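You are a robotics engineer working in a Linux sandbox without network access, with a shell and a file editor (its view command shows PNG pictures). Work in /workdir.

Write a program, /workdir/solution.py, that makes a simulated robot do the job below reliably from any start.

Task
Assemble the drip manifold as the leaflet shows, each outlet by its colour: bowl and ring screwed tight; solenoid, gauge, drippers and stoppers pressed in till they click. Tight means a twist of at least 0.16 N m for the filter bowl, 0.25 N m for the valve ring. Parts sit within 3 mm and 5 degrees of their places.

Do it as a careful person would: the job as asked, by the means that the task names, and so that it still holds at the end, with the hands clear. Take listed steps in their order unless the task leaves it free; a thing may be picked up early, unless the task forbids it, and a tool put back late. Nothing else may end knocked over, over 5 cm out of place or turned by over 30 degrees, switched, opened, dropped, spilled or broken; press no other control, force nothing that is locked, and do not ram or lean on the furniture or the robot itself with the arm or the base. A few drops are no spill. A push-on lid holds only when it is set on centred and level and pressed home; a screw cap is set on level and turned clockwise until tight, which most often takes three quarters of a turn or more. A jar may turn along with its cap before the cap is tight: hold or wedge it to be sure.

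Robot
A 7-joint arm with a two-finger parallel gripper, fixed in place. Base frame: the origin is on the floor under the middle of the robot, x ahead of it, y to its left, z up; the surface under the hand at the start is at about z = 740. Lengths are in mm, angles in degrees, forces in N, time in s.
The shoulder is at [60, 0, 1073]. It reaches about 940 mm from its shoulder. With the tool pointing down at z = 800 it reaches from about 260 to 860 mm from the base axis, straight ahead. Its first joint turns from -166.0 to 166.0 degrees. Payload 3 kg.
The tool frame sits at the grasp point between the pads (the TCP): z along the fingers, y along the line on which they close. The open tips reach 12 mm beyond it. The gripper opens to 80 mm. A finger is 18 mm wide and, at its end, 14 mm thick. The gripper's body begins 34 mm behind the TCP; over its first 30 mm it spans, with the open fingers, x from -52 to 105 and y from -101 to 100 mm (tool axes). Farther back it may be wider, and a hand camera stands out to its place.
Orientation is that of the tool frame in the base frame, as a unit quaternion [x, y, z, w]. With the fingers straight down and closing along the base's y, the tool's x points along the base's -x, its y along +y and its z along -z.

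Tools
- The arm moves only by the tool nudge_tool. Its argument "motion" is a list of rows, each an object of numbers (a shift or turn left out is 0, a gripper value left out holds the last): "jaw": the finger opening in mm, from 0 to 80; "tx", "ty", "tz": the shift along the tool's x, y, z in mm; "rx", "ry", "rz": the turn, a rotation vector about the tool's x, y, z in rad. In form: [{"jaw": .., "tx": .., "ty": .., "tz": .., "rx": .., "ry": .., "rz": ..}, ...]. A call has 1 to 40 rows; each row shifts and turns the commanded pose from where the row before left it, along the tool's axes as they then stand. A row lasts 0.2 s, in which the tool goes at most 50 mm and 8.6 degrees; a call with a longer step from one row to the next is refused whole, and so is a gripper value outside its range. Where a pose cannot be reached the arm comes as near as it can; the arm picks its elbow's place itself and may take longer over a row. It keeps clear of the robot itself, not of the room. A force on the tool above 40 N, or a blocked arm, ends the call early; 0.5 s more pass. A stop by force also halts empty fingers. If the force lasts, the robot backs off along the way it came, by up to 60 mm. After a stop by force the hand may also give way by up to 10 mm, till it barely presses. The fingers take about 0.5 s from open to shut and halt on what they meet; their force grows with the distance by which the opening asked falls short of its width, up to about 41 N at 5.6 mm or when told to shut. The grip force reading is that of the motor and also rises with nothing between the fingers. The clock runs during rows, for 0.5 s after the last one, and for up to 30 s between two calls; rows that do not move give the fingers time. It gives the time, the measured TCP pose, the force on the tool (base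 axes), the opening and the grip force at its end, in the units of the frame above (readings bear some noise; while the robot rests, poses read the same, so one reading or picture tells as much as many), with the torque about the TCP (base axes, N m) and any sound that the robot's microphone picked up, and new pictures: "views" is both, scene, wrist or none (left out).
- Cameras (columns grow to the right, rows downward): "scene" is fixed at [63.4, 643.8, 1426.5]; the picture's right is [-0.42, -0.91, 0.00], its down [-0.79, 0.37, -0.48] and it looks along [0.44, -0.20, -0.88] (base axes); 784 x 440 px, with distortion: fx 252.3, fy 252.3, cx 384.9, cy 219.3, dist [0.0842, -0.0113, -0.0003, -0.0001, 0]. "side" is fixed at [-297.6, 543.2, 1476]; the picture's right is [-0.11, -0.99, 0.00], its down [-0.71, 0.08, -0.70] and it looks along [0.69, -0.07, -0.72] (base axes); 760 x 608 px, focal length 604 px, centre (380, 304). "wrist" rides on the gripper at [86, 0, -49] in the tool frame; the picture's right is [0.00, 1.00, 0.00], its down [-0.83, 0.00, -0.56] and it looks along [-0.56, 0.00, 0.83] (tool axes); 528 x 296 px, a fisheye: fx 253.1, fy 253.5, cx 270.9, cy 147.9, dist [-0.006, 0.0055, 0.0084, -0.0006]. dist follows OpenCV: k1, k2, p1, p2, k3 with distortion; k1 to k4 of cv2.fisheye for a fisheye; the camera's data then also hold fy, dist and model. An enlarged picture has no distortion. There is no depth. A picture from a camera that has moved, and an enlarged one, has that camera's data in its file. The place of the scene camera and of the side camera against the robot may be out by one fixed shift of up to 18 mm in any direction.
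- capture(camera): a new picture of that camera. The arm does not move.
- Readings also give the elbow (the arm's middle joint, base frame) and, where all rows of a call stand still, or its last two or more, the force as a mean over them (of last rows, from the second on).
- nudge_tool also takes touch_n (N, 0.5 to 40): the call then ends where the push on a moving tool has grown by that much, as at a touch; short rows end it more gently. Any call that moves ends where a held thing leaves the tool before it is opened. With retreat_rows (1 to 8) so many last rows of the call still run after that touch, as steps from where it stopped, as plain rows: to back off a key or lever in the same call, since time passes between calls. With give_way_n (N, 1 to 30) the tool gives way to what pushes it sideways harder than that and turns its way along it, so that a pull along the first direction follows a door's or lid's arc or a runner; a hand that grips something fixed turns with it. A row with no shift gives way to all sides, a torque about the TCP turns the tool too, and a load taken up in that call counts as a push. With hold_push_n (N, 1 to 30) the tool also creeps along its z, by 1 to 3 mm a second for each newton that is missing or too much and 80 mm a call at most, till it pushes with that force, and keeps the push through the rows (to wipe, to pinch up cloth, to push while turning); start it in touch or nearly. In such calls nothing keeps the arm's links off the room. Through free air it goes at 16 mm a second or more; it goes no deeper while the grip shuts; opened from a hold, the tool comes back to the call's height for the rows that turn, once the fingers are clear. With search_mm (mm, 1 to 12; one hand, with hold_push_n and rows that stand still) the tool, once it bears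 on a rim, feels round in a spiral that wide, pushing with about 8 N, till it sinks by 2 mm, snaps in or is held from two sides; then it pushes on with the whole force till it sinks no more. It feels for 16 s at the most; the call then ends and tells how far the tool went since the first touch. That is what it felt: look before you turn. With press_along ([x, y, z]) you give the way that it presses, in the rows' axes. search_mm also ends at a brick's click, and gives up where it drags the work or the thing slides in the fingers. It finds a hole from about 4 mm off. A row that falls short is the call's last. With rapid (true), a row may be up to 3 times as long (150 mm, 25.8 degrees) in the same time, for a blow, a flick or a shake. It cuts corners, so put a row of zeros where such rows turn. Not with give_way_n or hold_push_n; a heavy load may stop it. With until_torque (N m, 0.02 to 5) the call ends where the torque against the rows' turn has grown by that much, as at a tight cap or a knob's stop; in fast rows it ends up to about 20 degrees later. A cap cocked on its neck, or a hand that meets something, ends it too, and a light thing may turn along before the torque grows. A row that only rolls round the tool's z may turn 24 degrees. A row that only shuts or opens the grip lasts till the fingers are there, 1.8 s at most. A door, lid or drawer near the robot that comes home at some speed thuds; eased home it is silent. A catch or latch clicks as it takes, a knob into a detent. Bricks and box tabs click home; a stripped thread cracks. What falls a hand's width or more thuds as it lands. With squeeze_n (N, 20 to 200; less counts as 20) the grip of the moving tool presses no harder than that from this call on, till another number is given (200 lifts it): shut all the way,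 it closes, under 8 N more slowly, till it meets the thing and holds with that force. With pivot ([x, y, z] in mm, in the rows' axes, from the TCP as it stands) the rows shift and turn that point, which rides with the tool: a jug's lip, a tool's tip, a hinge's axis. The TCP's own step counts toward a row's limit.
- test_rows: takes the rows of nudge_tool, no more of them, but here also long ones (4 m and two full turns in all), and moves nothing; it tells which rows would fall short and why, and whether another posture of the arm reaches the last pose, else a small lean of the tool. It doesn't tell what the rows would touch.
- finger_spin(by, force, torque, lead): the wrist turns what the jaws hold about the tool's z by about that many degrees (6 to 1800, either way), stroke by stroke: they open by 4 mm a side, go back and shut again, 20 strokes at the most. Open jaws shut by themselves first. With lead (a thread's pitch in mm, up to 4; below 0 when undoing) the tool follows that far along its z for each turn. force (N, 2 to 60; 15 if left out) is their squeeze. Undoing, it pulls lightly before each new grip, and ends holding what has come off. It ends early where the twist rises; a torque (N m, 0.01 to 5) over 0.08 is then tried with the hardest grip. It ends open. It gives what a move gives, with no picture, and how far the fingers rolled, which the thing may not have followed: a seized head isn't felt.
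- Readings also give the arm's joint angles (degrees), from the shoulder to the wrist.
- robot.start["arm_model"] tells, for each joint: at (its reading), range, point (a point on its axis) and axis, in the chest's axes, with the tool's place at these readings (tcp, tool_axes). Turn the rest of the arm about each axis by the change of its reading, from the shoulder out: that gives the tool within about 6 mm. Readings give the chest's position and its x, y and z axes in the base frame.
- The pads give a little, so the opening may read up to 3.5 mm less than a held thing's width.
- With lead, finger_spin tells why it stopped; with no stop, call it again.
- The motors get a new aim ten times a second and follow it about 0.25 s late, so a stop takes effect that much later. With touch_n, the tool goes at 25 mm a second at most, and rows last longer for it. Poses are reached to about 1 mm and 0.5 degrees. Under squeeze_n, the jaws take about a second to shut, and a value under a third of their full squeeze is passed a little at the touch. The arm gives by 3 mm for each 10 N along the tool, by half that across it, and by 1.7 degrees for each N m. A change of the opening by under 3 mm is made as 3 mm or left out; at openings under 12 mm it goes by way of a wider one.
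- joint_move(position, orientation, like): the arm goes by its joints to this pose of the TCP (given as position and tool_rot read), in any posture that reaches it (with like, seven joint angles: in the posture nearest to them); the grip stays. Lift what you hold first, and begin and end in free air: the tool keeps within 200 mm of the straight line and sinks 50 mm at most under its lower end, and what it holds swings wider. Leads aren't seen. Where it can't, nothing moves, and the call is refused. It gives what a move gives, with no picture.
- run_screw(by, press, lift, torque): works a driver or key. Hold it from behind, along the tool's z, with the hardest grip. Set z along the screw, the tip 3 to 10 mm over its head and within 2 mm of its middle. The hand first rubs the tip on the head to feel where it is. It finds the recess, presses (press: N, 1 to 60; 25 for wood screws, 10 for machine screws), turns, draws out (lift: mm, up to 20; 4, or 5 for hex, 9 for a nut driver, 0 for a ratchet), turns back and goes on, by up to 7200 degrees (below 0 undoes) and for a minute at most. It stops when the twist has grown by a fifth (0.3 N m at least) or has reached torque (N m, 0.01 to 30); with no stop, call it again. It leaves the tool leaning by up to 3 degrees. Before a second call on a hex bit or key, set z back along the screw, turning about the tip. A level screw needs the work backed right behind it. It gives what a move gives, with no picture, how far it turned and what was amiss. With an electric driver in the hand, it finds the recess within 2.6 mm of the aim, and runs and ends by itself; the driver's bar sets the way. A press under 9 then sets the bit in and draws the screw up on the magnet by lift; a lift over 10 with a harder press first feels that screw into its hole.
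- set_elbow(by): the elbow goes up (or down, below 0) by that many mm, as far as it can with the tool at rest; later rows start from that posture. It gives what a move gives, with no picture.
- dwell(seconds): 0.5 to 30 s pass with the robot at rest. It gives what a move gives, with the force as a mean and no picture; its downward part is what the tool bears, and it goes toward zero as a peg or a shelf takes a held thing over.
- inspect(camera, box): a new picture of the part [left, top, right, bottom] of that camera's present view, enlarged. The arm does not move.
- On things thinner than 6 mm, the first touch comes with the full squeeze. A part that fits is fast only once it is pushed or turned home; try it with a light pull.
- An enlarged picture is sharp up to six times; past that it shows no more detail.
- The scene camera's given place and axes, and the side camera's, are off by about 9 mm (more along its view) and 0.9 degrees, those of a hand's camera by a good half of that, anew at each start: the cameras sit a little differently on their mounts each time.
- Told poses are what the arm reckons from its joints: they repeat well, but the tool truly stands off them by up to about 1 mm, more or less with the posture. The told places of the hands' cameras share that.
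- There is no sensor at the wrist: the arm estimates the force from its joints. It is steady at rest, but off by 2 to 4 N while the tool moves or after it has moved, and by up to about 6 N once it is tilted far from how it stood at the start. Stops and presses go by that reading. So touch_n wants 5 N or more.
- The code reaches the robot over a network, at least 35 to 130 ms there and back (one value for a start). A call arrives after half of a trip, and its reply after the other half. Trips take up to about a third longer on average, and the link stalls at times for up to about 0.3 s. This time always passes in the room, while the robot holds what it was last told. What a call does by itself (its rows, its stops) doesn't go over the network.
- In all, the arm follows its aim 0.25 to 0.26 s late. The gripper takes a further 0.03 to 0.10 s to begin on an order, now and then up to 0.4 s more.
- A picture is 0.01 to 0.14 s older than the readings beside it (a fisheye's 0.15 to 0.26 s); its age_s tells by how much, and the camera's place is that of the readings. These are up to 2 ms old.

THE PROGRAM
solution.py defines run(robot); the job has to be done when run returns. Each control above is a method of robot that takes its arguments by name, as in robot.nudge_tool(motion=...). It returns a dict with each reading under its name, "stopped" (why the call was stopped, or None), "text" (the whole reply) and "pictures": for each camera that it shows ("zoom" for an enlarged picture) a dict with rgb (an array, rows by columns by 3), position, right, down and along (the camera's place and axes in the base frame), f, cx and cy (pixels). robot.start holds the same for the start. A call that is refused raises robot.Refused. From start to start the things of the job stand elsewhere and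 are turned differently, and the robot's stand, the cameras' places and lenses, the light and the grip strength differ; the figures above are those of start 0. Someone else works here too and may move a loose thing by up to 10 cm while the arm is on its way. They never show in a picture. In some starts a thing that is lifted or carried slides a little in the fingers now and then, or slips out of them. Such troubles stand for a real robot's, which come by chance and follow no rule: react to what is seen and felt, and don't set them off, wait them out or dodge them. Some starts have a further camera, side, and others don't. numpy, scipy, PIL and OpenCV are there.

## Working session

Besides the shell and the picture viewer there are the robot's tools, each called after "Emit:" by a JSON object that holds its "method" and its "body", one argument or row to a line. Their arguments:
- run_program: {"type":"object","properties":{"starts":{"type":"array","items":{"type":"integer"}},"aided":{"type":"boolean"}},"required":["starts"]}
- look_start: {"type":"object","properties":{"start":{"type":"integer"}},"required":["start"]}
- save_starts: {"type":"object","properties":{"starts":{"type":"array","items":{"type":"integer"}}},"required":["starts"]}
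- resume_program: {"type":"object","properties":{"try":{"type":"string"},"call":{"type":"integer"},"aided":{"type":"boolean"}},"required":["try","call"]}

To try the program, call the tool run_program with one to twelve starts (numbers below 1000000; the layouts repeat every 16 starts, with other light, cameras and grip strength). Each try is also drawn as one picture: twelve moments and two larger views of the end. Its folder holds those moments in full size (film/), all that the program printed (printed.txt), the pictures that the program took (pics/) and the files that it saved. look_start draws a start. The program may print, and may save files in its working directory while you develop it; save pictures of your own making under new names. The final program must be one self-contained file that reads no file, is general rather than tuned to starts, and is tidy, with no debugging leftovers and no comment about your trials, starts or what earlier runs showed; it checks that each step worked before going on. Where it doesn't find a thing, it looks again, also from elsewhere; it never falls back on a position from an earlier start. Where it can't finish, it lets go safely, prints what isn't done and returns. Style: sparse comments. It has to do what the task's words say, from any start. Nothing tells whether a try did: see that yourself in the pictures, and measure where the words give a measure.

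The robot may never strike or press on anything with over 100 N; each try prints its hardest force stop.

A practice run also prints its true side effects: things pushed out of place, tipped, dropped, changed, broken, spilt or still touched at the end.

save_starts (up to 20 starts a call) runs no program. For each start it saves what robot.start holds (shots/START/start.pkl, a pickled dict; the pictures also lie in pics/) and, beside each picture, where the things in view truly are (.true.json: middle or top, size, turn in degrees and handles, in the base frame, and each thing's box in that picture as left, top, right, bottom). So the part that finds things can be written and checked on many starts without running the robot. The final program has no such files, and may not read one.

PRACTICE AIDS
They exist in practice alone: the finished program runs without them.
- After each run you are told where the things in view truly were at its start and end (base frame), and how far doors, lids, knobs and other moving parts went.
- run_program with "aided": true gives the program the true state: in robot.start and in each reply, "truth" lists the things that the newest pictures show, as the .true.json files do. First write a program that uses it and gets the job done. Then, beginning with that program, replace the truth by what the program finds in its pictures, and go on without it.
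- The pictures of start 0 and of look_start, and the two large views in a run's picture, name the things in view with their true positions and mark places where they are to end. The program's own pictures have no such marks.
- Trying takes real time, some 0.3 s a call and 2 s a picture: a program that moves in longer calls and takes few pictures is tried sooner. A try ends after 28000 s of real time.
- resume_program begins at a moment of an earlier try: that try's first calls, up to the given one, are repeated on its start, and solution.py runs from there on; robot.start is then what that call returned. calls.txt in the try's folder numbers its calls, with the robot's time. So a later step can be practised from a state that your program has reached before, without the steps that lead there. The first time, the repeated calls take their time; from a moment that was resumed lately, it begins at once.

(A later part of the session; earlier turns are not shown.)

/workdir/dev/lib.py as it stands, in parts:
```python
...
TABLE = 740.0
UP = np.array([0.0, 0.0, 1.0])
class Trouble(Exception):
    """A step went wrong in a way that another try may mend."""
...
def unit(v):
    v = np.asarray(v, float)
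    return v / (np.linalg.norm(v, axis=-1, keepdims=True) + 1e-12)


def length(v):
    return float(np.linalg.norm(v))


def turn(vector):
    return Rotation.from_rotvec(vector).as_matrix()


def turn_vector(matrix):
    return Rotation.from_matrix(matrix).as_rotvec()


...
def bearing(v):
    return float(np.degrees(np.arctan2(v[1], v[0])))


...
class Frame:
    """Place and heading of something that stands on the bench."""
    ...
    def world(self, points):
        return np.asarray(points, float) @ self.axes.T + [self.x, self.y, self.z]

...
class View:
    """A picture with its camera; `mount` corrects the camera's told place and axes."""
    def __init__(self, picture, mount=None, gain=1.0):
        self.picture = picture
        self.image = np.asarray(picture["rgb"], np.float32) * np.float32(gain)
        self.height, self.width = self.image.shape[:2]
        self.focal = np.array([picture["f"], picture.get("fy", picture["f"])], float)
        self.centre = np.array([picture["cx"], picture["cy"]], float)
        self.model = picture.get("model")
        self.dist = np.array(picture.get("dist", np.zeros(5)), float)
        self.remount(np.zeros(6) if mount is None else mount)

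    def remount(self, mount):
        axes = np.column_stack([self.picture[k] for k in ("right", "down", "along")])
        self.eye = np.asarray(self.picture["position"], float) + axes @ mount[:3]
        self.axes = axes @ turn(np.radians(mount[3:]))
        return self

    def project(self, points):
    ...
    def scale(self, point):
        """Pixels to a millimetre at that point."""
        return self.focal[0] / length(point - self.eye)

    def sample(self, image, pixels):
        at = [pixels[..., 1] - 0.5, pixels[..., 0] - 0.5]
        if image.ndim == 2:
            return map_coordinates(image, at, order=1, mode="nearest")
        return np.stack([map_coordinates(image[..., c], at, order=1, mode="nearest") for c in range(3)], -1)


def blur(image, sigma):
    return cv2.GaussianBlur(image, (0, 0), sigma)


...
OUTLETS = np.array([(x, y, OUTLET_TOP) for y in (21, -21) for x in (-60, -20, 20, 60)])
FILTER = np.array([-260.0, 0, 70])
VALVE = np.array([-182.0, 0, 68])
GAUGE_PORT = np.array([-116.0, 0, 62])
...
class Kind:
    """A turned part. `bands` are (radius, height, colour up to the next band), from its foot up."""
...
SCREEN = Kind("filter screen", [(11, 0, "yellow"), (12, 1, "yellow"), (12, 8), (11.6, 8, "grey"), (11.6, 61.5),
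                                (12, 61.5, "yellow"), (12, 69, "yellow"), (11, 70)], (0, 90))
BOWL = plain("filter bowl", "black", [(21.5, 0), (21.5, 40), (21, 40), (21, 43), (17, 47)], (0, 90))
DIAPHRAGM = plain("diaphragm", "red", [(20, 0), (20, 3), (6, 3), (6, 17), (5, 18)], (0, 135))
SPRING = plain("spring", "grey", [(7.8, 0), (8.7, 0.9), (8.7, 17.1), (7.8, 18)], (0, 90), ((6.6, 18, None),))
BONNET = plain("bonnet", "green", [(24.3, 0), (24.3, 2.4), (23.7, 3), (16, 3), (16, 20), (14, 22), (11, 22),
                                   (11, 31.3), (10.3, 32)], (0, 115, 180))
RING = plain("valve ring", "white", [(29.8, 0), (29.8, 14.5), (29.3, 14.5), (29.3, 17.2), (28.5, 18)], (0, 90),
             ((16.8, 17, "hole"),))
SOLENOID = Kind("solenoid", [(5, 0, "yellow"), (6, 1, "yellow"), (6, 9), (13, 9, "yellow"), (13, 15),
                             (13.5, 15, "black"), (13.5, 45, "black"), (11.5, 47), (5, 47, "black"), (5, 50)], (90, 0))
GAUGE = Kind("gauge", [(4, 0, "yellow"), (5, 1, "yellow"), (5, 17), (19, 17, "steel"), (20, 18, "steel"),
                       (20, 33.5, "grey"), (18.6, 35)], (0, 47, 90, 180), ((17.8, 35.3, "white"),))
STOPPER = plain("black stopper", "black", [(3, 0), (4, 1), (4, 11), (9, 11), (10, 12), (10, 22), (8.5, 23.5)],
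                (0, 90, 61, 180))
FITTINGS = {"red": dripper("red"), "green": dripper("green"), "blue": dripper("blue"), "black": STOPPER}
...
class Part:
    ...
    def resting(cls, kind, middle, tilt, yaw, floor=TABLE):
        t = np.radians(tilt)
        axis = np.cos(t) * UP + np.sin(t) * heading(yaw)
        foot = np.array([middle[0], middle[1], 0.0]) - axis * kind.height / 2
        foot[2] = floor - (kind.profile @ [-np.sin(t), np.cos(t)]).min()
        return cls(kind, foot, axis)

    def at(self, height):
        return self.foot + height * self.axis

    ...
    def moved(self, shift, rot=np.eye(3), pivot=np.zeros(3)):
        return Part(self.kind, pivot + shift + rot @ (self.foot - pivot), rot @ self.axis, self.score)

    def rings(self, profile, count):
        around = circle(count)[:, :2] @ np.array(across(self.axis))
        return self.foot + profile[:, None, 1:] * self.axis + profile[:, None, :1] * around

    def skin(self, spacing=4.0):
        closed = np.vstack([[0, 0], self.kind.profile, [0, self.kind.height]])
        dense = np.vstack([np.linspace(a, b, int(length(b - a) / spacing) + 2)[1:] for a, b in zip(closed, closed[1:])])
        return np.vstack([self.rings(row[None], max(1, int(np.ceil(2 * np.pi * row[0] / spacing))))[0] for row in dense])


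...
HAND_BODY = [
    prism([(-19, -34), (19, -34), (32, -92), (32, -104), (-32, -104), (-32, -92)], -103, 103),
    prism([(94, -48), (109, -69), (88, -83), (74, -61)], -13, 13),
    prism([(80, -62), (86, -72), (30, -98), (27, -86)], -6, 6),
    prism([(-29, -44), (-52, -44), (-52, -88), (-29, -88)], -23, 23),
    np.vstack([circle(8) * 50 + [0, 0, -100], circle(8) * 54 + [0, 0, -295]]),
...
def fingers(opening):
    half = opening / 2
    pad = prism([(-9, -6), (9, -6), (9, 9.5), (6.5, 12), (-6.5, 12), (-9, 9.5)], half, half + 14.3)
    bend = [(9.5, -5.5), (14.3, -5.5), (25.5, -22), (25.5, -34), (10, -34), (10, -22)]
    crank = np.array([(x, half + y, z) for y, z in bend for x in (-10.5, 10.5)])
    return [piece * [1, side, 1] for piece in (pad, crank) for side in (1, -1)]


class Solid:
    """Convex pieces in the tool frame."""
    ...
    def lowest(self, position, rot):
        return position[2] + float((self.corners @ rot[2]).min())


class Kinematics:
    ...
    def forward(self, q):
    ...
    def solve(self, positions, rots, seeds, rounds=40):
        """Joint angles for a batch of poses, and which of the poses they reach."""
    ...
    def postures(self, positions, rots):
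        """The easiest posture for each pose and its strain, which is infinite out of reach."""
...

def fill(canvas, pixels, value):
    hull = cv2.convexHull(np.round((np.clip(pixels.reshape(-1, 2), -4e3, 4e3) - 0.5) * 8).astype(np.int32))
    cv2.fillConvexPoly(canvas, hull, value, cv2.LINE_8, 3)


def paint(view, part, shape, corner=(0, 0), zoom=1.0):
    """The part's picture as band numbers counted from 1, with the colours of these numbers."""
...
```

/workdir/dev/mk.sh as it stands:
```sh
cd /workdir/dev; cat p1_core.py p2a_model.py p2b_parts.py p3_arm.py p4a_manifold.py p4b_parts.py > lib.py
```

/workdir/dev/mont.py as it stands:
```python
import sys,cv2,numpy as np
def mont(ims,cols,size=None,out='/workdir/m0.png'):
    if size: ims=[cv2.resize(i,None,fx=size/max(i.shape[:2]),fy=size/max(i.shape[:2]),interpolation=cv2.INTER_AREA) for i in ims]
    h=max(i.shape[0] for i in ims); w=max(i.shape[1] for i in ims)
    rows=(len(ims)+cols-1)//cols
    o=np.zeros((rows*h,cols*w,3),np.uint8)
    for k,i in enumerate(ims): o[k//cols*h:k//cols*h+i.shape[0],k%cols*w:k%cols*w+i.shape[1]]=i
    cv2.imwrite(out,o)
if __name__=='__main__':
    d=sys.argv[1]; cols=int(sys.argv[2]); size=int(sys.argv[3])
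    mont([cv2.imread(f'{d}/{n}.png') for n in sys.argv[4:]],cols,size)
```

```bash
cd /workdir; ls runs/002_start6 runs/003_start6 runs/004_start6 | tr '\n' ' '; python -c "
import pickle
for r in ['002_start6','003_start6','004_start6']:
    try:
        P=pickle.load(open('runs/%s/pics.pkl'%r,'rb')); print(r,list(P))
    except Exception as e: print(r,e)
"; cat runs/005_start6/calls.txt | head -5; cat runs/005_start6/printed.txt | head
```

```text
runs/002_start6: calls.txt film film.png leaf.png leaf_a.png leaf_b.png leaf_c.png leaf_d.png man.png pics printed.txt s.png solution.py w.png  runs/003_start6: blk0.png blk1.png blk2.png blk3.png blk4.png blk5.png blk6.png blk7.png calls.txt film film.png hand0.png hand1.png hand4.png hand6.png log.txt ov0.png ov0m.png ov0z.png pics pics.pkl printed.txt solution.py val0.png val1.png val2.png val3.png  runs/004_start6: blk10.png blk11.png blk12.png blk13.png blk14.png blk15.png blue0.png blue1.png bonnet0.png bonnet1.png bowl0.png bowl1.png calls.txt dia0.png dia1.png f0.png f20.png f40.png film film.png filt0.png filt1.png fz0.png fz20.png fz40.png gauge0.png gauge1.png gport0.png gport1.png green0.png green1.png handx.png handxf.png handy.png handyf.png log.txt out0.png out1.png pics pics.pkl printed.txt rack20.png rack21.png rack80.png rack81.png red0.png red1.png ring0.png ring1.png screen0.png screen1.png sol0.png sol1.png solution.py spring0.png spring1.png stop0.png stop1.png valve0.png valve1.png 002_start6 [Errno 2] No such file or directory: 'runs/002_start6/pics.pkl'
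003_start6 ['ov0', 'ov0z', 'ov0m', 'hand0', 'blk0', 'hand1', 'blk1', 'blk2', 'blk3', 'hand4', 'blk4', 'blk5', 'hand6', 'blk6', 'blk7', 'val0', 'val1', 'val2', 'val3']
004_start6 ['handy', 'handyf', 'handx', 'handxf', 'f20', 'fz20', 'f0', 'fz0', 'f40', 'fz40', 'blk10', 'blk11', 'blk12', 'blk13', 'blk14', 'blk15', 'out0', 'out1', 'gport0', 'gport1', 'valve0', 'valve1', 'filt0', 'filt1', 'screen0', 'screen1', 'dia0', 'dia1', 'spring0', 'spring1', 'bonnet0', 'bonnet1', 'bowl0', 'bowl1', 'ring0', 'ring1', 'red0', 'red1', 'stop0', 'stop1', 'sol0', 'sol1', 'gauge0', 'gauge1', 'green0', 'green1', 'blue0', 'blue1', 'rack80', 'rack81', 'rack20', 'rack21']
1 3.0 s nudge_tool
2 3.1 s capture
3 4.4 s nudge_tool
4 5.2 s nudge_tool
5 5.9 s nudge_tool
```

View /workdir/runs/002_start6/leaf.png

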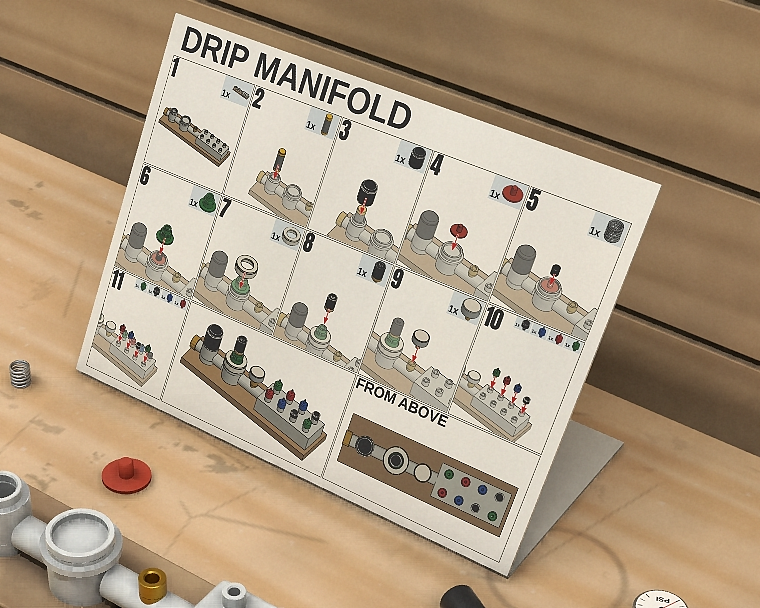

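```bash
cd /workdir/dev; python mont.py ../runs/004_start6 4 400 valve0 valve1 filt1 gport1 dia1 bonnet1 ring1 sol0 gauge1 red0 stop1 spring1
```

```text
(no output)
```

View /workdir/m0.png

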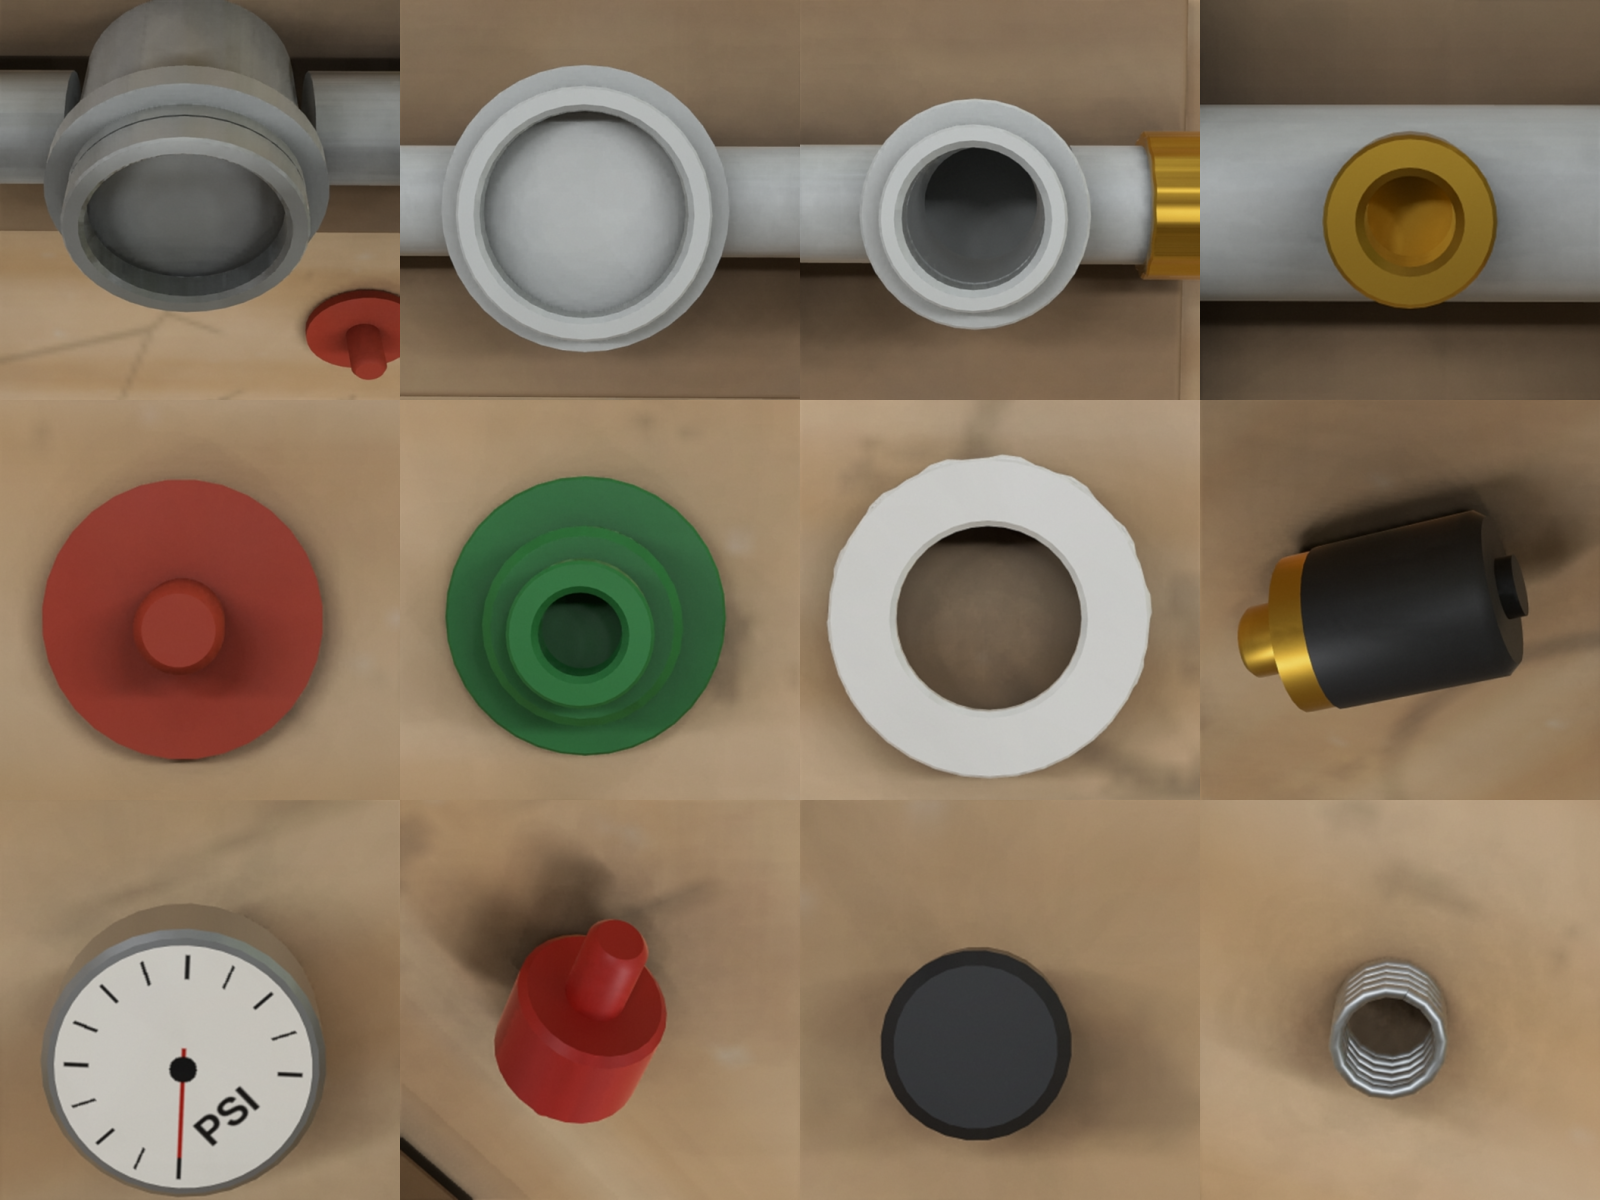

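```bash
cd /workdir/dev; ls -la --time-style=full-iso ../runs/006_start16/log.txt ../runs/006_start21/log.txt ../runs/006_start16/solution.py ../runs/006_start21/solution.py ../runs/006_start16/pics/000_scene.png ../runs/006_start21/pics/000_scene.png; python - <<'E'
import pickle,numpy as np
s=pickle.load(open('../shots/6/start.pkl','rb'))
print(s.keys()); print(s['text'][:1500]); print(s['arm_model']['range'])
print({k:v for k,v in s['pictures']['wrist'].items() if k!='rgb'})
E
cd /workdir/dev; python mont.py ../runs/006_start16/pics 2 700 003_wrist 028_wrist 033_wrist 007_zoom
```

```text
-rw-r--r-- 1 agent agent   1653 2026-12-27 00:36:01.172005349 +0000 ../runs/006_start16/log.txt
-rw-r--r-- 1 agent agent 502516 1970-01-01 00:00:00.000000000 +0000 ../runs/006_start16/pics/000_scene.png
-rw-r--r-- 1 agent agent  19195 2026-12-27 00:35:25.155667134 +0000 ../runs/006_start16/solution.py
-rw-r--r-- 1 agent agent   1638 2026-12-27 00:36:08.277166124 +0000 ../runs/006_start21/log.txt
-rw-r--r-- 1 agent agent 576720 1970-01-01 00:00:00.000000000 +0000 ../runs/006_start21/pics/000_scene.png
-rw-r--r-- 1 agent agent  19195 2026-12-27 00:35:26.874312902 +0000 ../runs/006_start21/solution.py
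dict_keys(['stopped', 'text', 'time', 'position', 'tool_rot', 'contact_force', 'moment', 'gripper_width', 'grip_force', 'joint angles', 'elbow', 'chest position', 'chest axes', 'pictures', 'arm_model'])
time: 0.0
position: [314.9, 369.3, 1101.1]
tool_rot: [0.0, 1.0, 0.0, 0.0]
contact_force: [0.0, 0.0, 0.0]
moment: [0.0, 0.0, 0.0]
gripper_width: 80.0
grip_force: 0.0
joint angles: [60.1, -18.5, -4.3, 133.9, -1.5, 64.5, 56.6]
elbow: [53.9, -21.9, 1399.0]
chest position: [-0.0, 0.1, 1073.0]
chest axes: [[1.0, 0.0, 0.0], [0.0, 1.0, 0.0], [0.0, 0.0, 1.0]]
[[-164.0, 164.0], [-99.0, 99.0], [-164.0, 164.0], [6.0, 174.0], [-164.0, 164.0], [-33.0, 179.0], [-209.0, 119.0]]
{'position': array([ 229.1,  369.2, 1150.6]), 'right': array([4.e-04, 1.e+00, 9.e-04]), 'down': array([ 8.263e-01, -8.000e-04,  5.633e-01]), 'along': array([ 5.633e-01,  6.000e-04, -8.263e-01]), 'f': 253.1, 'cx': 270.9, 'cy': 147.9, 'fy': 253.5, 'dist': array([-0.006 ,  0.0055,  0.0084, -0.0006]), 'model': 'fisheye', 'age_s': 0.247}
```

View /workdir/m0.png

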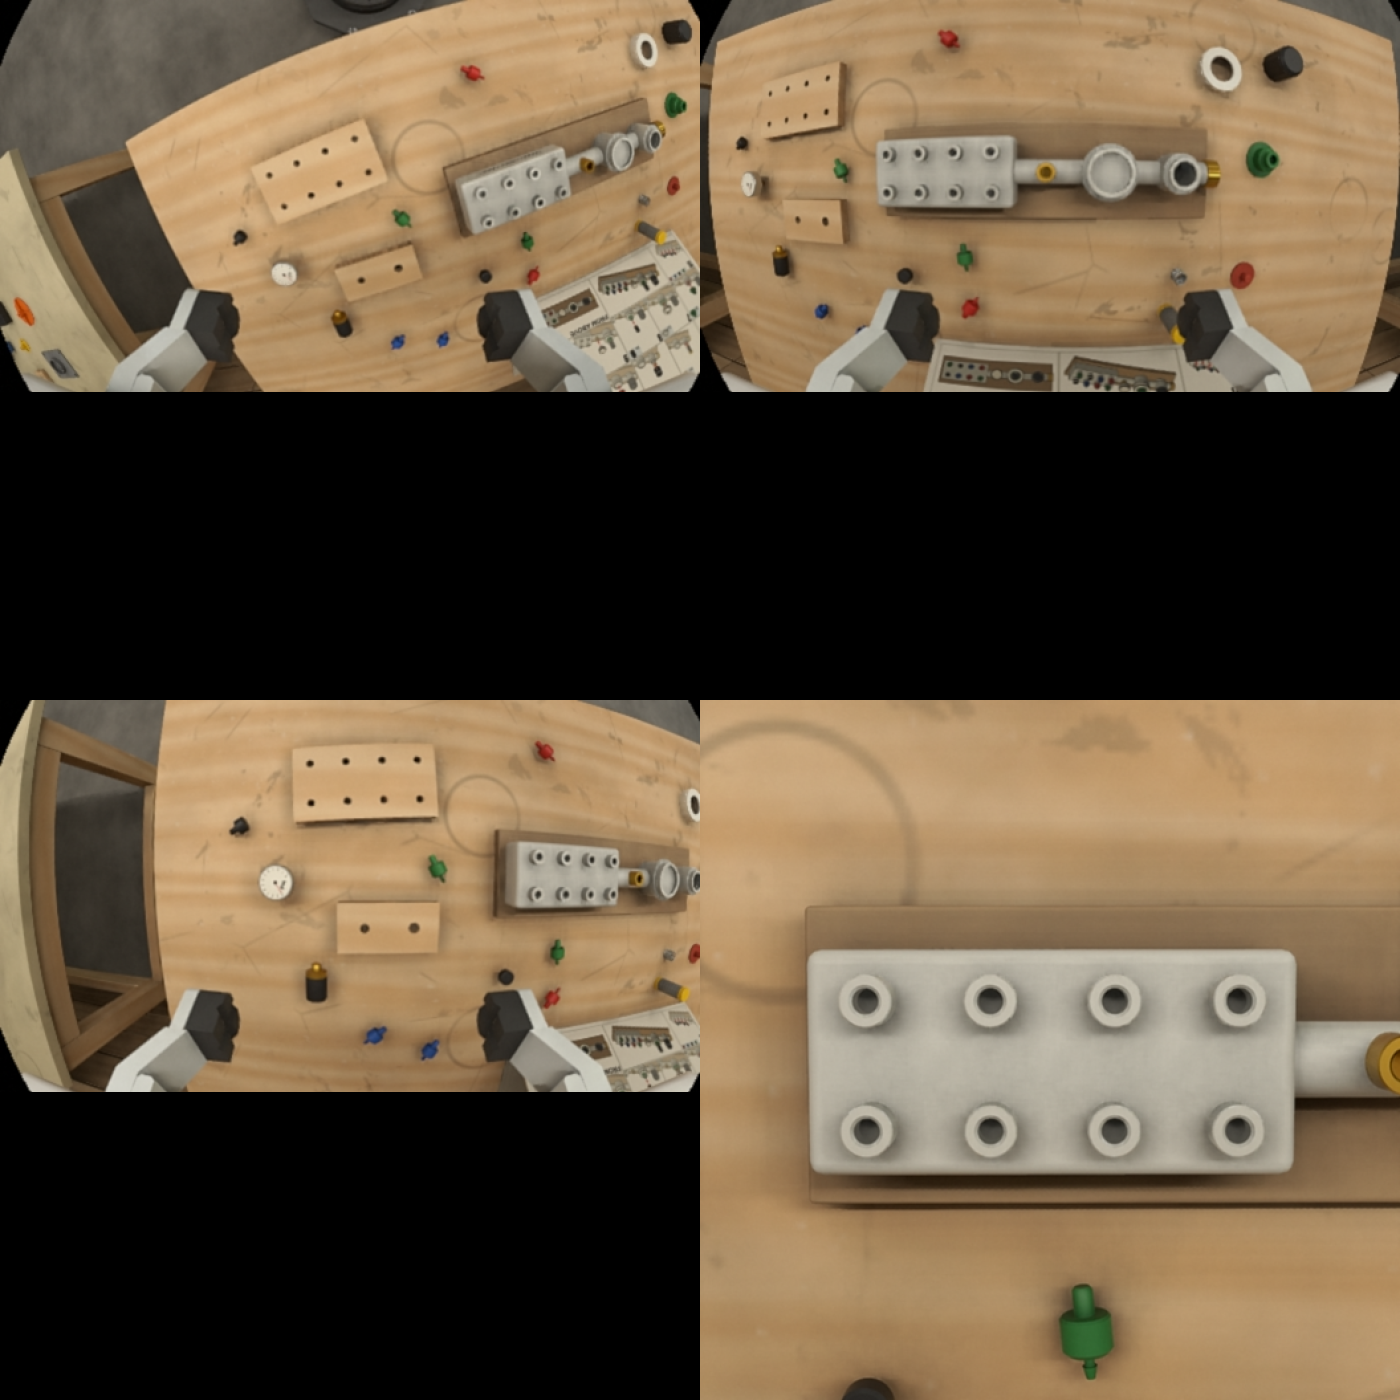

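```bash
cd /workdir/dev; cat > p5_arm.py <<'E'


# ---------------------------------------------------------------- moving the arm

@dataclass
class Pose:
    position: np.ndarray
    rot: np.ndarray
    cost: float = 0.0
    joints: np.ndarray = None

    def raised(self, height):
        return Pose(self.position + height * UP, self.rot, self.cost, self.joints)

    def carry(self, part):
        """From the tool frame to the base frame."""
        return part.moved(self.position, self.rot)

    def relative(self, part):
        return part.moved(-self.position, self.rot.T, self.position)


def row(shift=(0, 0, 0), spin=(0, 0, 0)):
    return dict(zip(("tx", "ty", "tz", "rx", "ry", "rz"), map(float, (*shift, *spin))))


class Arm:
    def __init__(self, robot):
        self.robot = robot
        self.kinematics = Kinematics(robot.start)
        self.mount, self.gain = np.zeros(6), np.ones(3)
        self.held = None
        self.clicks = 0
        self.read(robot.start)
        self.lens = dict(robot.start["pictures"]["wrist"])
        camera = View(self.lens)
        self.eye, self.eye_axes = (camera.eye - self.position) @ self.rot, self.rot.T @ camera.axes

    def read(self, reply):
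        self.reply = reply
        self.position = np.array(reply["position"], float)
        self.rot = Rotation.from_quat(reply["tool_rot"]).as_matrix()
        self.joints = np.radians(reply["joint angles"])
        self.force = np.array(reply.get("mean force", reply["contact_force"]), float)
        self.opening = reply["gripper_width"]
        self.clicks += "click" in reply["text"]
        return reply["stopped"]

    @property
    def pose(self):
        return Pose(self.position, self.rot, joints=self.joints)

    def call(self, control, **arguments):
        try:
            return self.read(getattr(self.robot, control)(**arguments))
        except self.robot.Refused as refusal:
            raise Trouble(f"the robot refused a move: {refusal}") from None

    def nudge(self, rows, **options):
        """Runs the rows and tells why they were stopped, if they were."""
        for first in range(0, len(rows), 40):
            stopped = self.call("nudge_tool", motion=rows[first:first + 40], **options)
            if stopped:
                return stopped
        return None

    def line(self, pose, step=40.0, rest=0, **options):
        shift, spin = pose.position - self.position, turn_vector(self.rot.T @ pose.rot)
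        count = int(max(length(shift) / step, np.degrees(length(spin)) / 7.5)) + 1
        rows = [row(shift @ self.rot @ turn(spin * i / count) / count, spin / count) for i in range(count)]
        return self.nudge(rows + [row()] * rest, **options)

    def glide(self, pose, step=40.0, rest=0):
        stopped = self.line(pose, step, rest)
        if stopped or length(self.position - pose.position) > 8:
            raise Trouble(f"the hand didn't get there: {stopped}")

    def descend(self, pose):
        """Comes straight down in shrinking steps, each of which corrects the one before."""
        for height, step in ((18, 35), (6, 12), (0, 6)):
            if self.position[2] > pose.position[2] + height + 1:
                self.glide(pose.raised(height), step)
        for _ in range(2):
            if length(self.position - pose.position) > 0.6:
                self.glide(pose)

    def swing(self, pose):
        stopped = self.call("joint_move", position=pose.position.tolist(), like=np.degrees(pose.joints).tolist(),
                            orientation=Rotation.from_matrix(pose.rot).as_quat().tolist())
        if stopped or length(self.position - pose.position) > 8:
            raise Trouble(f"the arm didn't get there: {stopped}")

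    def jaws(self, opening, **options):
        self.nudge([{"jaw": float(np.clip(opening, 0, 80))}], **options)

    def camera(self, pose):
        """The hand camera as it would stand at that pose, with no fresh picture."""
        right, down, along = (pose.rot @ self.eye_axes).T
        place = {"position": pose.position + pose.rot @ self.eye, "right": right, "down": down, "along": along}
        return View(self.lens | place, self.mount)

    def picture(self, point=None, size=None):
        """A view from the hand: all of it, or `size` mm round `point`."""
        if point is None:
            picture = self.robot.capture(camera="wrist")["pictures"]["wrist"]
        else:
            camera = self.camera(self.pose)
            limit = np.array([camera.width, camera.height])
            half = np.clip(size / 2 * camera.scale(point), 24, camera.height / 2 - 2)
            middle = np.clip(camera.project(point), half + 1, limit - half - 1)
            box = np.round([*(middle - half), *(middle + half)]).astype(int).tolist()
            picture = self.robot.inspect(camera="wrist", box=box)["pictures"]["zoom"]
        view = View(picture, self.mount, self.gain)
        view.hide(fingers(self.opening), self.pose)
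        return view
E
cat > p6_plan.py <<'E'


# ---------------------------------------------------------------- the bench and where the hand fits

def grid(xs, ys, z, spacing):
    steps = [np.linspace(a, b, int((b - a) / spacing) + 2) for a, b in (xs, ys)]
    return np.dstack([*np.meshgrid(*steps), np.full((len(steps[1]), len(steps[0])), z)]).reshape(-1, 3)


def stub(radius, height, foot, axis=UP):
    return Part(Kind("", [(radius, 0), (radius, height)], ()), np.array(foot, float), np.array(axis, float)).skin()


MANIFOLD_SKIN = np.vstack([
    grid((-310, 90), (-55, 55), 15, 8), grid((-80, 80), (-36, 36), 55, 5), stub(15, 245, (-325, 0, 35), (1, 0, 0)),
    stub(22, 40, FILTER - 48 * UP), stub(17, 8, FILTER - 8 * UP), stub(30.5, 30, VALVE - 42 * UP),
    stub(25, 12, VALVE - 12 * UP), stub(10, 15, GAUGE_PORT - 15 * UP), *[stub(8.5, 10, o - 10 * UP) for o in OUTLETS]])


class Bench:
    """What is known of the things on the bench."""

    def __init__(self):
        self.frame = None
        self.furniture = np.zeros((0, 3))
        self.loose = []
        self.fitted = []

    def placed(self, part):
        """From the manifold's frame to the base frame."""
        return part.moved(self.frame.world(np.zeros(3)), self.frame.axes)

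    def obstacles(self, without=None):
        parts = [part for part in self.loose if part is not without] + [self.placed(part) for part in self.fitted]
        return np.vstack([self.frame.world(MANIFOLD_SKIN), self.furniture] + [part.skin() for part in parts])


def hand(opening, held=None):
    load = [] if held is None else [held.rings(held.kind.profile, 10).reshape(-1, 3)]
    return Solid(HAND_BODY + fingers(opening) + load)


def near(points, position, reach=340):
    return points[np.linalg.norm(points - position, axis=1) < reach]


class Planner:
    def __init__(self, arm, bench):
        self.arm, self.bench, self.kinematics = arm, bench, arm.kinematics

    def workable(self, poses, solid, points, margin, rise=0.0):
        """Those of the poses that the arm reaches with the hand clear, also `rise` higher; easiest first."""
        clear = []
        for pose in poses:
            if solid.lowest(pose.position, pose.rot) > self.bench.frame.z + min(margin, 1.0):
                around = near(points, pose.position)
                gap = solid.gap(pose.position, pose.rot, around)
                if gap > margin and all(solid.gap(pose.position + h * UP, pose.rot, around) > margin
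                                        for h in np.arange(15, min(rise, 50), 15)):
                    clear.append(Pose(pose.position, pose.rot, pose.cost + 3 * np.exp((margin - gap) / 4)))
        if not clear:
            return []
        positions, rots = np.array([p.position for p in clear]), np.array([p.rot for p in clear])
        joints, strain = self.kinematics.postures(positions, rots)
        higher, reached = self.kinematics.solve(positions + rise * UP, rots, joints, 12)
        for pose, q, cost in zip(clear, higher, np.where(reached, strain, np.inf)):
            pose.joints, pose.cost = q, pose.cost + cost + 0.1 * np.abs(q - self.arm.joints).max()
        return sorted((pose for pose in clear if np.isfinite(pose.cost)), key=lambda pose: pose.cost)

    def outlooks(self, point, distances, pitches=(30, 15, 0, -15), yaws=range(0, 360, 30)):
        """Poses from which the hand camera looks at `point`, steeply and from near if it can."""
        gaze = self.arm.eye_axes[:, 2]
        poses = [Pose(point - rot @ (self.arm.eye + distance * gaze), rot, 0.6 * i + 0.5 * k)
                 for i, pitch in enumerate(pitches) for rot in (attitude(yaw, pitch) for yaw in yaws)
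                 for k, distance in enumerate(distances)]
        return self.workable(poses, hand(80, self.arm.held), self.bench.obstacles(), 25)

    def lifted(self, pose, height):
        joints, reached = self.kinematics.solve((pose.position + height * UP)[None], pose.rot[None], pose.joints[None], 16)
        return Pose(pose.position + height * UP, pose.rot, joints=joints[0]) if reached[0] else None

    def legs(self, start, end, solid, points):
        """The stops of a move by the joints, or None where that would come too near to something."""
        share = np.linspace(0, 1, int(np.abs(end.joints - start.joints).max() / 0.06) + 6)[:, None]
        joints = start.joints + share * (end.joints - start.joints)
        positions, rots = self.kinematics.forward(joints)[:2]
        gaps = [min(solid.gap(p, r, near(points, p)), solid.lowest(p, r) - TABLE) for p, r in zip(positions, rots)]
        if min(gaps) < min(25, gaps[0] - 3, gaps[-1] - 3):
            return None
        astray = np.linalg.norm(positions - start.position - share * (end.position - start.position), axis=1).max()
        if astray < 120 and positions[:, 2].min() > min(start.position[2], end.position[2]) - 30:
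            return [end]
        return [Pose(positions[i], rots[i], joints=joints[i]) for i in (len(share) // 3, 2 * len(share) // 3)] + [end]

    def travel(self, goal):
        """Takes the hand to `goal`, no higher over the things on the way than it has to."""
        solid = hand(self.arm.opening, self.arm.held)
        points = self.bench.obstacles()[::2]
        heights = (0, 35, 70, 120, 180, 260)
        starts = {h: self.lifted(self.arm.pose, h) for h in heights}
        ends = {h: self.lifted(goal, h) for h in heights}
        for up, down in sorted(itertools.product(heights, heights), key=lambda h: sum(h) + 0.5 * max(h)):
            stops = starts[up] and ends[down] and self.legs(starts[up], ends[down], solid, points)
            if stops:
                if up:
                    self.arm.glide(starts[up])
                for stop in stops:
                    self.arm.swing(stop)
                if down:
                    self.arm.glide(goal, rest=1)
                else:
                    self.arm.nudge([row()])
                return
        raise Trouble("no clear way was found")
E
python - <<'E'
import re
s=open('p1_core.py').read()
s=s.replace('''        self.remount(np.zeros(6) if mount is None else mount)
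''','''        self.hidden = np.zeros((self.height, self.width), np.uint8)
        self.remount(np.zeros(6) if mount is None else mount)
''')
s=s.replace('''    def sample(self, image, pixels):''','''    def hide(self, pieces, pose):
        """Marks the pixels that these convex pieces of the hand cover."""
        for piece in pieces:
            padded = piece + 1.2 * np.sign(piece - piece.mean(0))
            fill(self.hidden, self.project(pose.position + padded @ pose.rot.T), 1)

    def sample(self, image, pixels):''')
s=s.replace('''def blur(image, sigma):''','''def fill(canvas, pixels, value):
    hull = cv2.convexHull(np.round((np.clip(pixels.reshape(-1, 2), -4e3, 4e3) - 0.5) * 8).astype(np.int32))
    cv2.fillConvexPoly(canvas, hull, value, cv2.LINE_8, 3)


def blur(image, sigma):''')
open('p1_core.py','w').write(s)
s=open('p4b_parts.py').read()
s=re.sub(r'def fill\(canvas.*?\n\n\n','',s,count=1,flags=re.S)
open('p4b_parts.py','w').write(s)
E
echo 'cd /workdir/dev; cat p1_core.py p2a_model.py p2b_parts.py p3_arm.py p4a_manifold.py p4b_parts.py p5_arm.py p6_plan.py > lib.py' > mk.sh; sh mk.sh
cat > dbg.py <<'E'


# ---- DEBUG
import re as _re, time as _time, pickle as _pickle
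np.set_printoptions(precision=2, suppress=True, linewidth=200)
_log = open('log.txt', 'w')
def say(*a): print(*a, file=_log, flush=True)
def _brief(r):
    keep = [l for l in r['text'].split('\n') if not _re.match(r'(tool_rot|elbow|chest|joints allow|joint angles|stopped)', l)]
    return '; '.join(keep).replace('contact_', '').replace('gripper_', '').replace('position', 'p').replace('mean force', 'mf').replace('grip_force', 'g').replace('time: ', 't')
_call = Arm.call
VERBOSE = [False]
def _logged(self, control, **a):
    s = _call(self, control, **a)
    o = {k: v for k, v in a.items() if k not in ('motion', 'position', 'orientation', 'like')}
    if VERBOSE[0] or s or o or 'sound' in self.reply['text']:
        say('   ', control[0], len(a.get('motion', [])), o or '', _brief(self.reply), '|', (s or '')[:140])
    return s
Arm.call = _logged
E
cat > ph1.py <<'E'

NAMES = {'filter screen': SCREEN, 'filter bowl': BOWL, 'valve diaphragm': DIAPHRAGM, 'diaphragm spring': SPRING, 'valve bonnet': BONNET,
         'valve ring': RING, 'valve solenoid': SOLENOID, 'pressure gauge': GAUGE, 'red dripper': FITTINGS['red'], 'blue dripper': FITTINGS['blue'],
         'green dripper': FITTINGS['green'], 'black outlet stopper': STOPPER}
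def things(r):
    t = r['truth']; return t['things'] if isinstance(t, dict) else t
def as_part(t):
    k = NAMES[t['name']]
    return Part.resting(k, t['centre'], t['tilt'], t['yaw'] + 180, 740.4)
class T:
    def __init__(s, robot):
        s.r = robot; s.arm = Arm(robot); s.b = Bench(); s.p = Planner(s.arm, s.b)
        s.b.frame = Frame(550.8, -60, 270, 740.4)
        lf = grid((-360, 60), (0, 297), 0, 12)
        s.b.furniture = s.b.frame.world(np.vstack([grid((140, 310), (-134, -42), 18, 8), grid((165, 285), (35, 95), 18, 8),
            np.column_stack([lf[:, 0], 206 + lf[:, 1] * .5, lf[:, 1] * .866])]))
        s.arm.mount = np.array([4.63, -3.13, 3.9, 0, -0.75, -0.11])
        s.refresh()
    def refresh(s):
        s.b.loose = [as_part(t) for t in things(s.r.capture(camera='side')) if t['foot_top_z'][0] < 750]
    def truth(s, kind, xy):
        T = [t for cam in ('wrist',) for t in things(s.r.capture(camera=cam)) if NAMES[t['name']] is kind]
        T.sort(key=lambda t: length(np.array(t['centre'][:2]) - xy[:2]))
        if T: say('  truth', [T[0][k] for k in ('name', 'centre', 'yaw', 'tilt', 'foot_top_z')]); return T[0]
        say('  no truth')
    def pick(s, kind, hold, width, squeeze, index=0):
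        say('== pick', kind.name, 't', s.arm.reply['time'])
        for attempt in range(3):
            part = [p for p in s.b.loose if p.kind is kind][index]
            solid = hand(width + 14)
            if part.tilt < 5: rots = [attitude(y) for y in range(0, 360, 15)]
            else: rots = [attitude(bearing(-part.axis), 45)]
            poses = []
            for R in rots:
                p = part.at(hold) - 3.2 * R[:, 2]
                p[2] += max(0, s.b.frame.z + 1.6 - solid.lowest(p, R)); poses.append(Pose(p, R))
            ok = s.p.workable(poses, solid, s.b.obstacles(part), 3, 60)
            if not ok: say('no grasp'); return None
            g = ok[0]; s.arm.jaws(width + 14); s.p.travel(g.raised(60))
            t = s.truth(kind, part.middle)
            if t and length(np.array(t['centre'][:2]) - part.middle[:2]) < 3: break
            say('MOVED'); s.refresh()
        s.arm.descend(g); s.arm.jaws(0, squeeze_n=squeeze)
        h = s.arm.pose.relative(part); h.foot[1] = 0; h.axis[1] = 0; h.axis = unit(h.axis)
        s.arm.held = h; s.b.loose.remove(part); say('  held', h.foot, h.axis)
        s.arm.glide(g.raised(60)); s.width = width
        return h
    def poses(s, seat, yaws):
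        h = s.arm.held; pitch = np.degrees(np.arctan2(h.axis[0], -h.axis[2]))
        return [Pose(s.b.frame.world(seat) - R @ h.foot, R) for R in (attitude(y, pitch) for y in yaws)]
    def bring(s, seat, yaws=range(0, 360, 15), rise=60, margin=0.5):
        ok = s.p.workable(s.poses(seat, yaws), hand(s.width + 6), s.b.obstacles(), margin, rise)
        g = ok[0]; say('  place yaw', bearing(g.rot[:, 0]), 'cost', g.cost, len(ok)); s.p.travel(g.raised(rise)); return g
    def leave(s, seat):
        k = s.arm.held.kind; s.arm.jaws(s.width + 6); s.arm.held = None; s.arm.glide(s.arm.pose.raised(60))
        s.b.fitted.append(Part(k, np.array(seat, float), UP)); s.truth(k, s.b.frame.world(seat))
    def probe(s, g, h0, h1, step, limit):
        s.arm.descend(g.raised(h0)); s.arm.nudge([row()] * 2); f0 = s.arm.force.copy(); z = s.arm.position[2]
        n0 = s.arm.clicks
        for i in range(int((h0 - h1) / step)):
            st = s.arm.nudge([row(-step * UP @ s.arm.rot), row(), row()])
            say('  probe foot %.1f' % (s.arm.pose.carry(s.arm.held).foot[2] - s.b.frame.z), (s.arm.position - g.position)[:2], s.arm.force - f0)
            if st or s.arm.force[2] - f0[2] > limit: break
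    def screw(s, axis_xy, sweep, strokes, torque, pitch=2.5):
        a = s.arm
        for i in range(strokes):
            n = int(sweep / 12); pv = (np.array([*axis_xy, a.position[2]]) - a.position) @ a.rot
            y0 = bearing(a.rot[:, 0])
            st = a.nudge([row((0, 0, pitch * 12 / 360), (0, 0, np.radians(12)))] * n, until_torque=torque, pivot=pv.tolist())
            done = (y0 - bearing(a.rot[:, 0]) + 20) % 360 - 20
            say('  stroke', i, 'turned %.0f' % done); s.truth(a.held.kind, a.position)
            if st: return True
            a.jaws(s.width + 8)
            a.nudge([row(spin=(0, 0, -np.radians(done / int(done / 23 + 1))))] * int(done / 23 + 1))
            a.line(Pose(np.array([*axis_xy, a.position[2]]), attitude(y0))); a.jaws(0)
def run(robot):
    x = T(robot); a = x.arm; F = x.b.frame.world(FILTER)
    x.pick(SCREEN, 59, 24, 30); seat = FILTER * [1, 1, 0] + 30 * UP; g = x.bring(seat, rise=75); x.probe(g, 4, -6, 1.5, 5); x.leave(seat)
    x.pick(BOWL, 30, 43, 200); seat = FILTER * [1, 1, 0] + 69.5 * UP; x.b.fitted.pop()
    g = x.bring(seat, [340], rise=60); x.probe(g, 3, -6, 1.5, 4)
    x.screw(F[:2], 264, 6, 0.3)
    a.nudge([row()] * 2)
    VERBOSE[0] = True
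    for i in range(6): a.nudge([row(spin=(0, 0, np.radians(2)))] + [row()] * 2); say('   yaw', bearing(a.rot[:, 0]))
    VERBOSE[0] = False
    x.leave(FILTER * [1, 1, 0] + 62 * UP)
E
cat lib.py dbg.py ph1.py > ../solution.py; python -c "
import sys; sys.path.insert(0,'..'); import solution"
```

```text
(no output)
```

Emit:
{"method": "run_program", "body": {
  "starts": [6],
  "aided": true
}}

```text
start 6: the program crashed; ended at 0 s after 1 calls; force stops 0; side effects: none; picture: runs/008_start6/film.png
truly, at the start (base frame, mm): filter screen middle [666.0, 536.0, 775.0], turned -60.0 degrees; valve diaphragm middle [671.0, 182.0, 749.0], turned -95.0 degrees; diaphragm spring middle [710.0, 330.0, 749.0], turned -179.0 degrees; valve bonnet middle [436.0, 433.0, 756.0], turned -40.0 degrees; filter bowl middle [651.0, 409.0, 763.0], turned 149.0 degrees; valve ring middle [368.0, 248.0, 749.0], turned 130.0 degrees; valve solenoid middle [693.0, -121.0, 753.0], turned -120.0 degrees; pressure gauge middle [762.0, -235.0, 758.0], turned 113.0 degrees; red dripper middle [451.0, 122.0, 750.0], turned 139.0 degrees; blue dripper middle [327.0, -236.0, 750.0], turned -48.0 degrees; black outlet stopper middle [423.0, -51.0, 752.0], turned -57.0 degrees; green dripper middle [778.0, -339.0, 750.0], turned 115.0 degrees; green dripper middle [684.0, -203.0, 750.0], turned 136.0 degrees; red dripper middle [723.0, -301.0, 750.0], turned -21.0 degrees; blue dripper middle [546.0, -455.0, 750.0], turned -118.0 degrees; black outlet stopper middle [377.0, -80.0, 752.0], turned -77.0 degrees
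truly, at the end (base frame, mm): filter screen middle [666.0, 536.0, 775.0], turned -60.0 degrees; valve diaphragm middle [671.0, 182.0, 749.0], turned -95.0 degrees; diaphragm spring middle [710.0, 330.0, 749.0], turned -179.0 degrees; valve bonnet middle [436.0, 433.0, 756.0], turned -40.0 degrees; filter bowl middle [651.0, 409.0, 763.0], turned 149.0 degrees; valve ring middle [368.0, 248.0, 749.0], turned 130.0 degrees; valve solenoid middle [693.0, -121.0, 753.0], turned -120.0 degrees; pressure gauge middle [762.0, -235.0, 758.0], turned 113.0 degrees; red dripper middle [451.0, 122.0, 750.0], turned 139.0 degrees; blue dripper middle [327.0, -236.0, 750.0], turned -48.0 degrees; black outlet stopper middle [423.0, -51.0, 752.0], turned -57.0 degrees; green dripper middle [778.0, -339.0, 750.0], turned 115.0 degrees; green dripper middle [684.0, -203.0, 750.0], turned 136.0 degrees; red dripper middle [723.0, -301.0, 750.0], turned -21.0 degrees; blue dripper middle [546.0, -455.0, 750.0], turned -118.0 degrees; black outlet stopper middle [377.0, -80.0, 752.0], turned -77.0 degrees
Traceback (most recent call last):
  File "solution.py", line 1056, in run
    x.pick(SCREEN, 59, 24, 30); seat = FILTER * [1, 1, 0] + 30 * UP; g = x.bring(seat, rise=75); x.probe(g, 4, -6, 1.5, 5); x.leave(seat)
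                                                                         ~~~~~~~^^^^^^^^^^^^^^^
  File "solution.py", line 1030, in bring
    ok = s.p.workable(s.poses(seat, yaws), hand(s.width + 6), s.b.obstacles(), margin, rise)
                      ~~~~~~~^^^^^^^^^^^^
  File "solution.py", line 1027, in poses
    h = s.arm.held; pitch = np.degrees(np.arctan2(h.axis[0], -h.axis[2]))
                                                  ^^^^^^
AttributeError: 'NoneType' object has no attribute 'axis'
```

```bash
cd /workdir; cat runs/007_start6/log.txt | cut -c1-300
```

```text
cat: runs/007_start6/log.txt: No such file or directory
```

```bash
cd /workdir/dev; cat ../runs/008_start6/log.txt; sed -i 's/if part.tilt < 5: rots = .*/if part.tilt < 5: rots = [attitude(y, q) for y in range(0, 360, 15) for q in ((0, -15) if kind is SCREEN or kind is GAUGE else (0,))]/' ph1.py; cat lib.py dbg.py ph1.py > ../solution.py
```

```text
== pick filter screen t 0.0
no grasp
```

Emit:
{"method": "run_program", "body": {
  "starts": [6],
  "aided": true
}}

```text
start 6: the program ran to its end; ended at 113 s after 83 calls; force stops 0; side effects: none; picture: runs/009_start6/film.png
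truly, at the start (base frame, mm): filter screen middle [666.0, 536.0, 775.0], turned -60.0 degrees; valve diaphragm middle [671.0, 182.0, 749.0], turned -95.0 degrees; diaphragm spring middle [710.0, 330.0, 749.0], turned -179.0 degrees; valve bonnet middle [436.0, 433.0, 756.0], turned -40.0 degrees; filter bowl middle [651.0, 409.0, 763.0], turned 149.0 degrees; valve ring middle [368.0, 248.0, 749.0], turned 130.0 degrees; valve solenoid middle [693.0, -121.0, 753.0], turned -120.0 degrees; pressure gauge middle [762.0, -235.0, 758.0], turned 113.0 degrees; red dripper middle [451.0, 122.0, 750.0], turned 139.0 degrees; blue dripper middle [327.0, -236.0, 750.0], turned -48.0 degrees; black outlet stopper middle [423.0, -51.0, 752.0], turned -57.0 degrees; green dripper middle [778.0, -339.0, 750.0], turned 115.0 degrees; green dripper middle [684.0, -203.0, 750.0], turned 136.0 degrees; red dripper middle [723.0, -301.0, 750.0], turned -21.0 degrees; blue dripper middle [546.0, -455.0, 750.0], turned -118.0 degrees; black outlet stopper middle [377.0, -80.0, 752.0], turned -77.0 degrees
truly, at the end (base frame, mm): filter screen middle [551.0, 200.0, 805.0], turned 45.0 degrees; valve diaphragm middle [671.0, 182.0, 749.0], turned -95.0 degrees; diaphragm spring middle [710.0, 330.0, 749.0], turned -179.0 degrees; valve bonnet middle [436.0, 433.0, 756.0], turned -40.0 degrees; filter bowl middle [551.0, 200.0, 826.0], turned 143.0 degrees; valve ring middle [368.0, 248.0, 749.0], turned 130.0 degrees; valve solenoid middle [693.0, -121.0, 753.0], turned -120.0 degrees; pressure gauge middle [762.0, -235.0, 758.0], turned 113.0 degrees; red dripper middle [451.0, 122.0, 750.0], turned 139.0 degrees; blue dripper middle [327.0, -236.0, 750.0], turned -48.0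 degrees; black outlet stopper middle [423.0, -51.0, 752.0], turned -57.0 degrees; green dripper middle [778.0, -339.0, 750.0], turned 115.0 degrees; green dripper middle [684.0, -203.0, 750.0], turned 136.0 degrees; red dripper middle [723.0, -301.0, 750.0], turned -21.0 degrees; blue dripper middle [546.0, -455.0, 750.0], turned -118.0 degrees; black outlet stopper middle [377.0, -80.0, 752.0], turned -77.0 degrees
```

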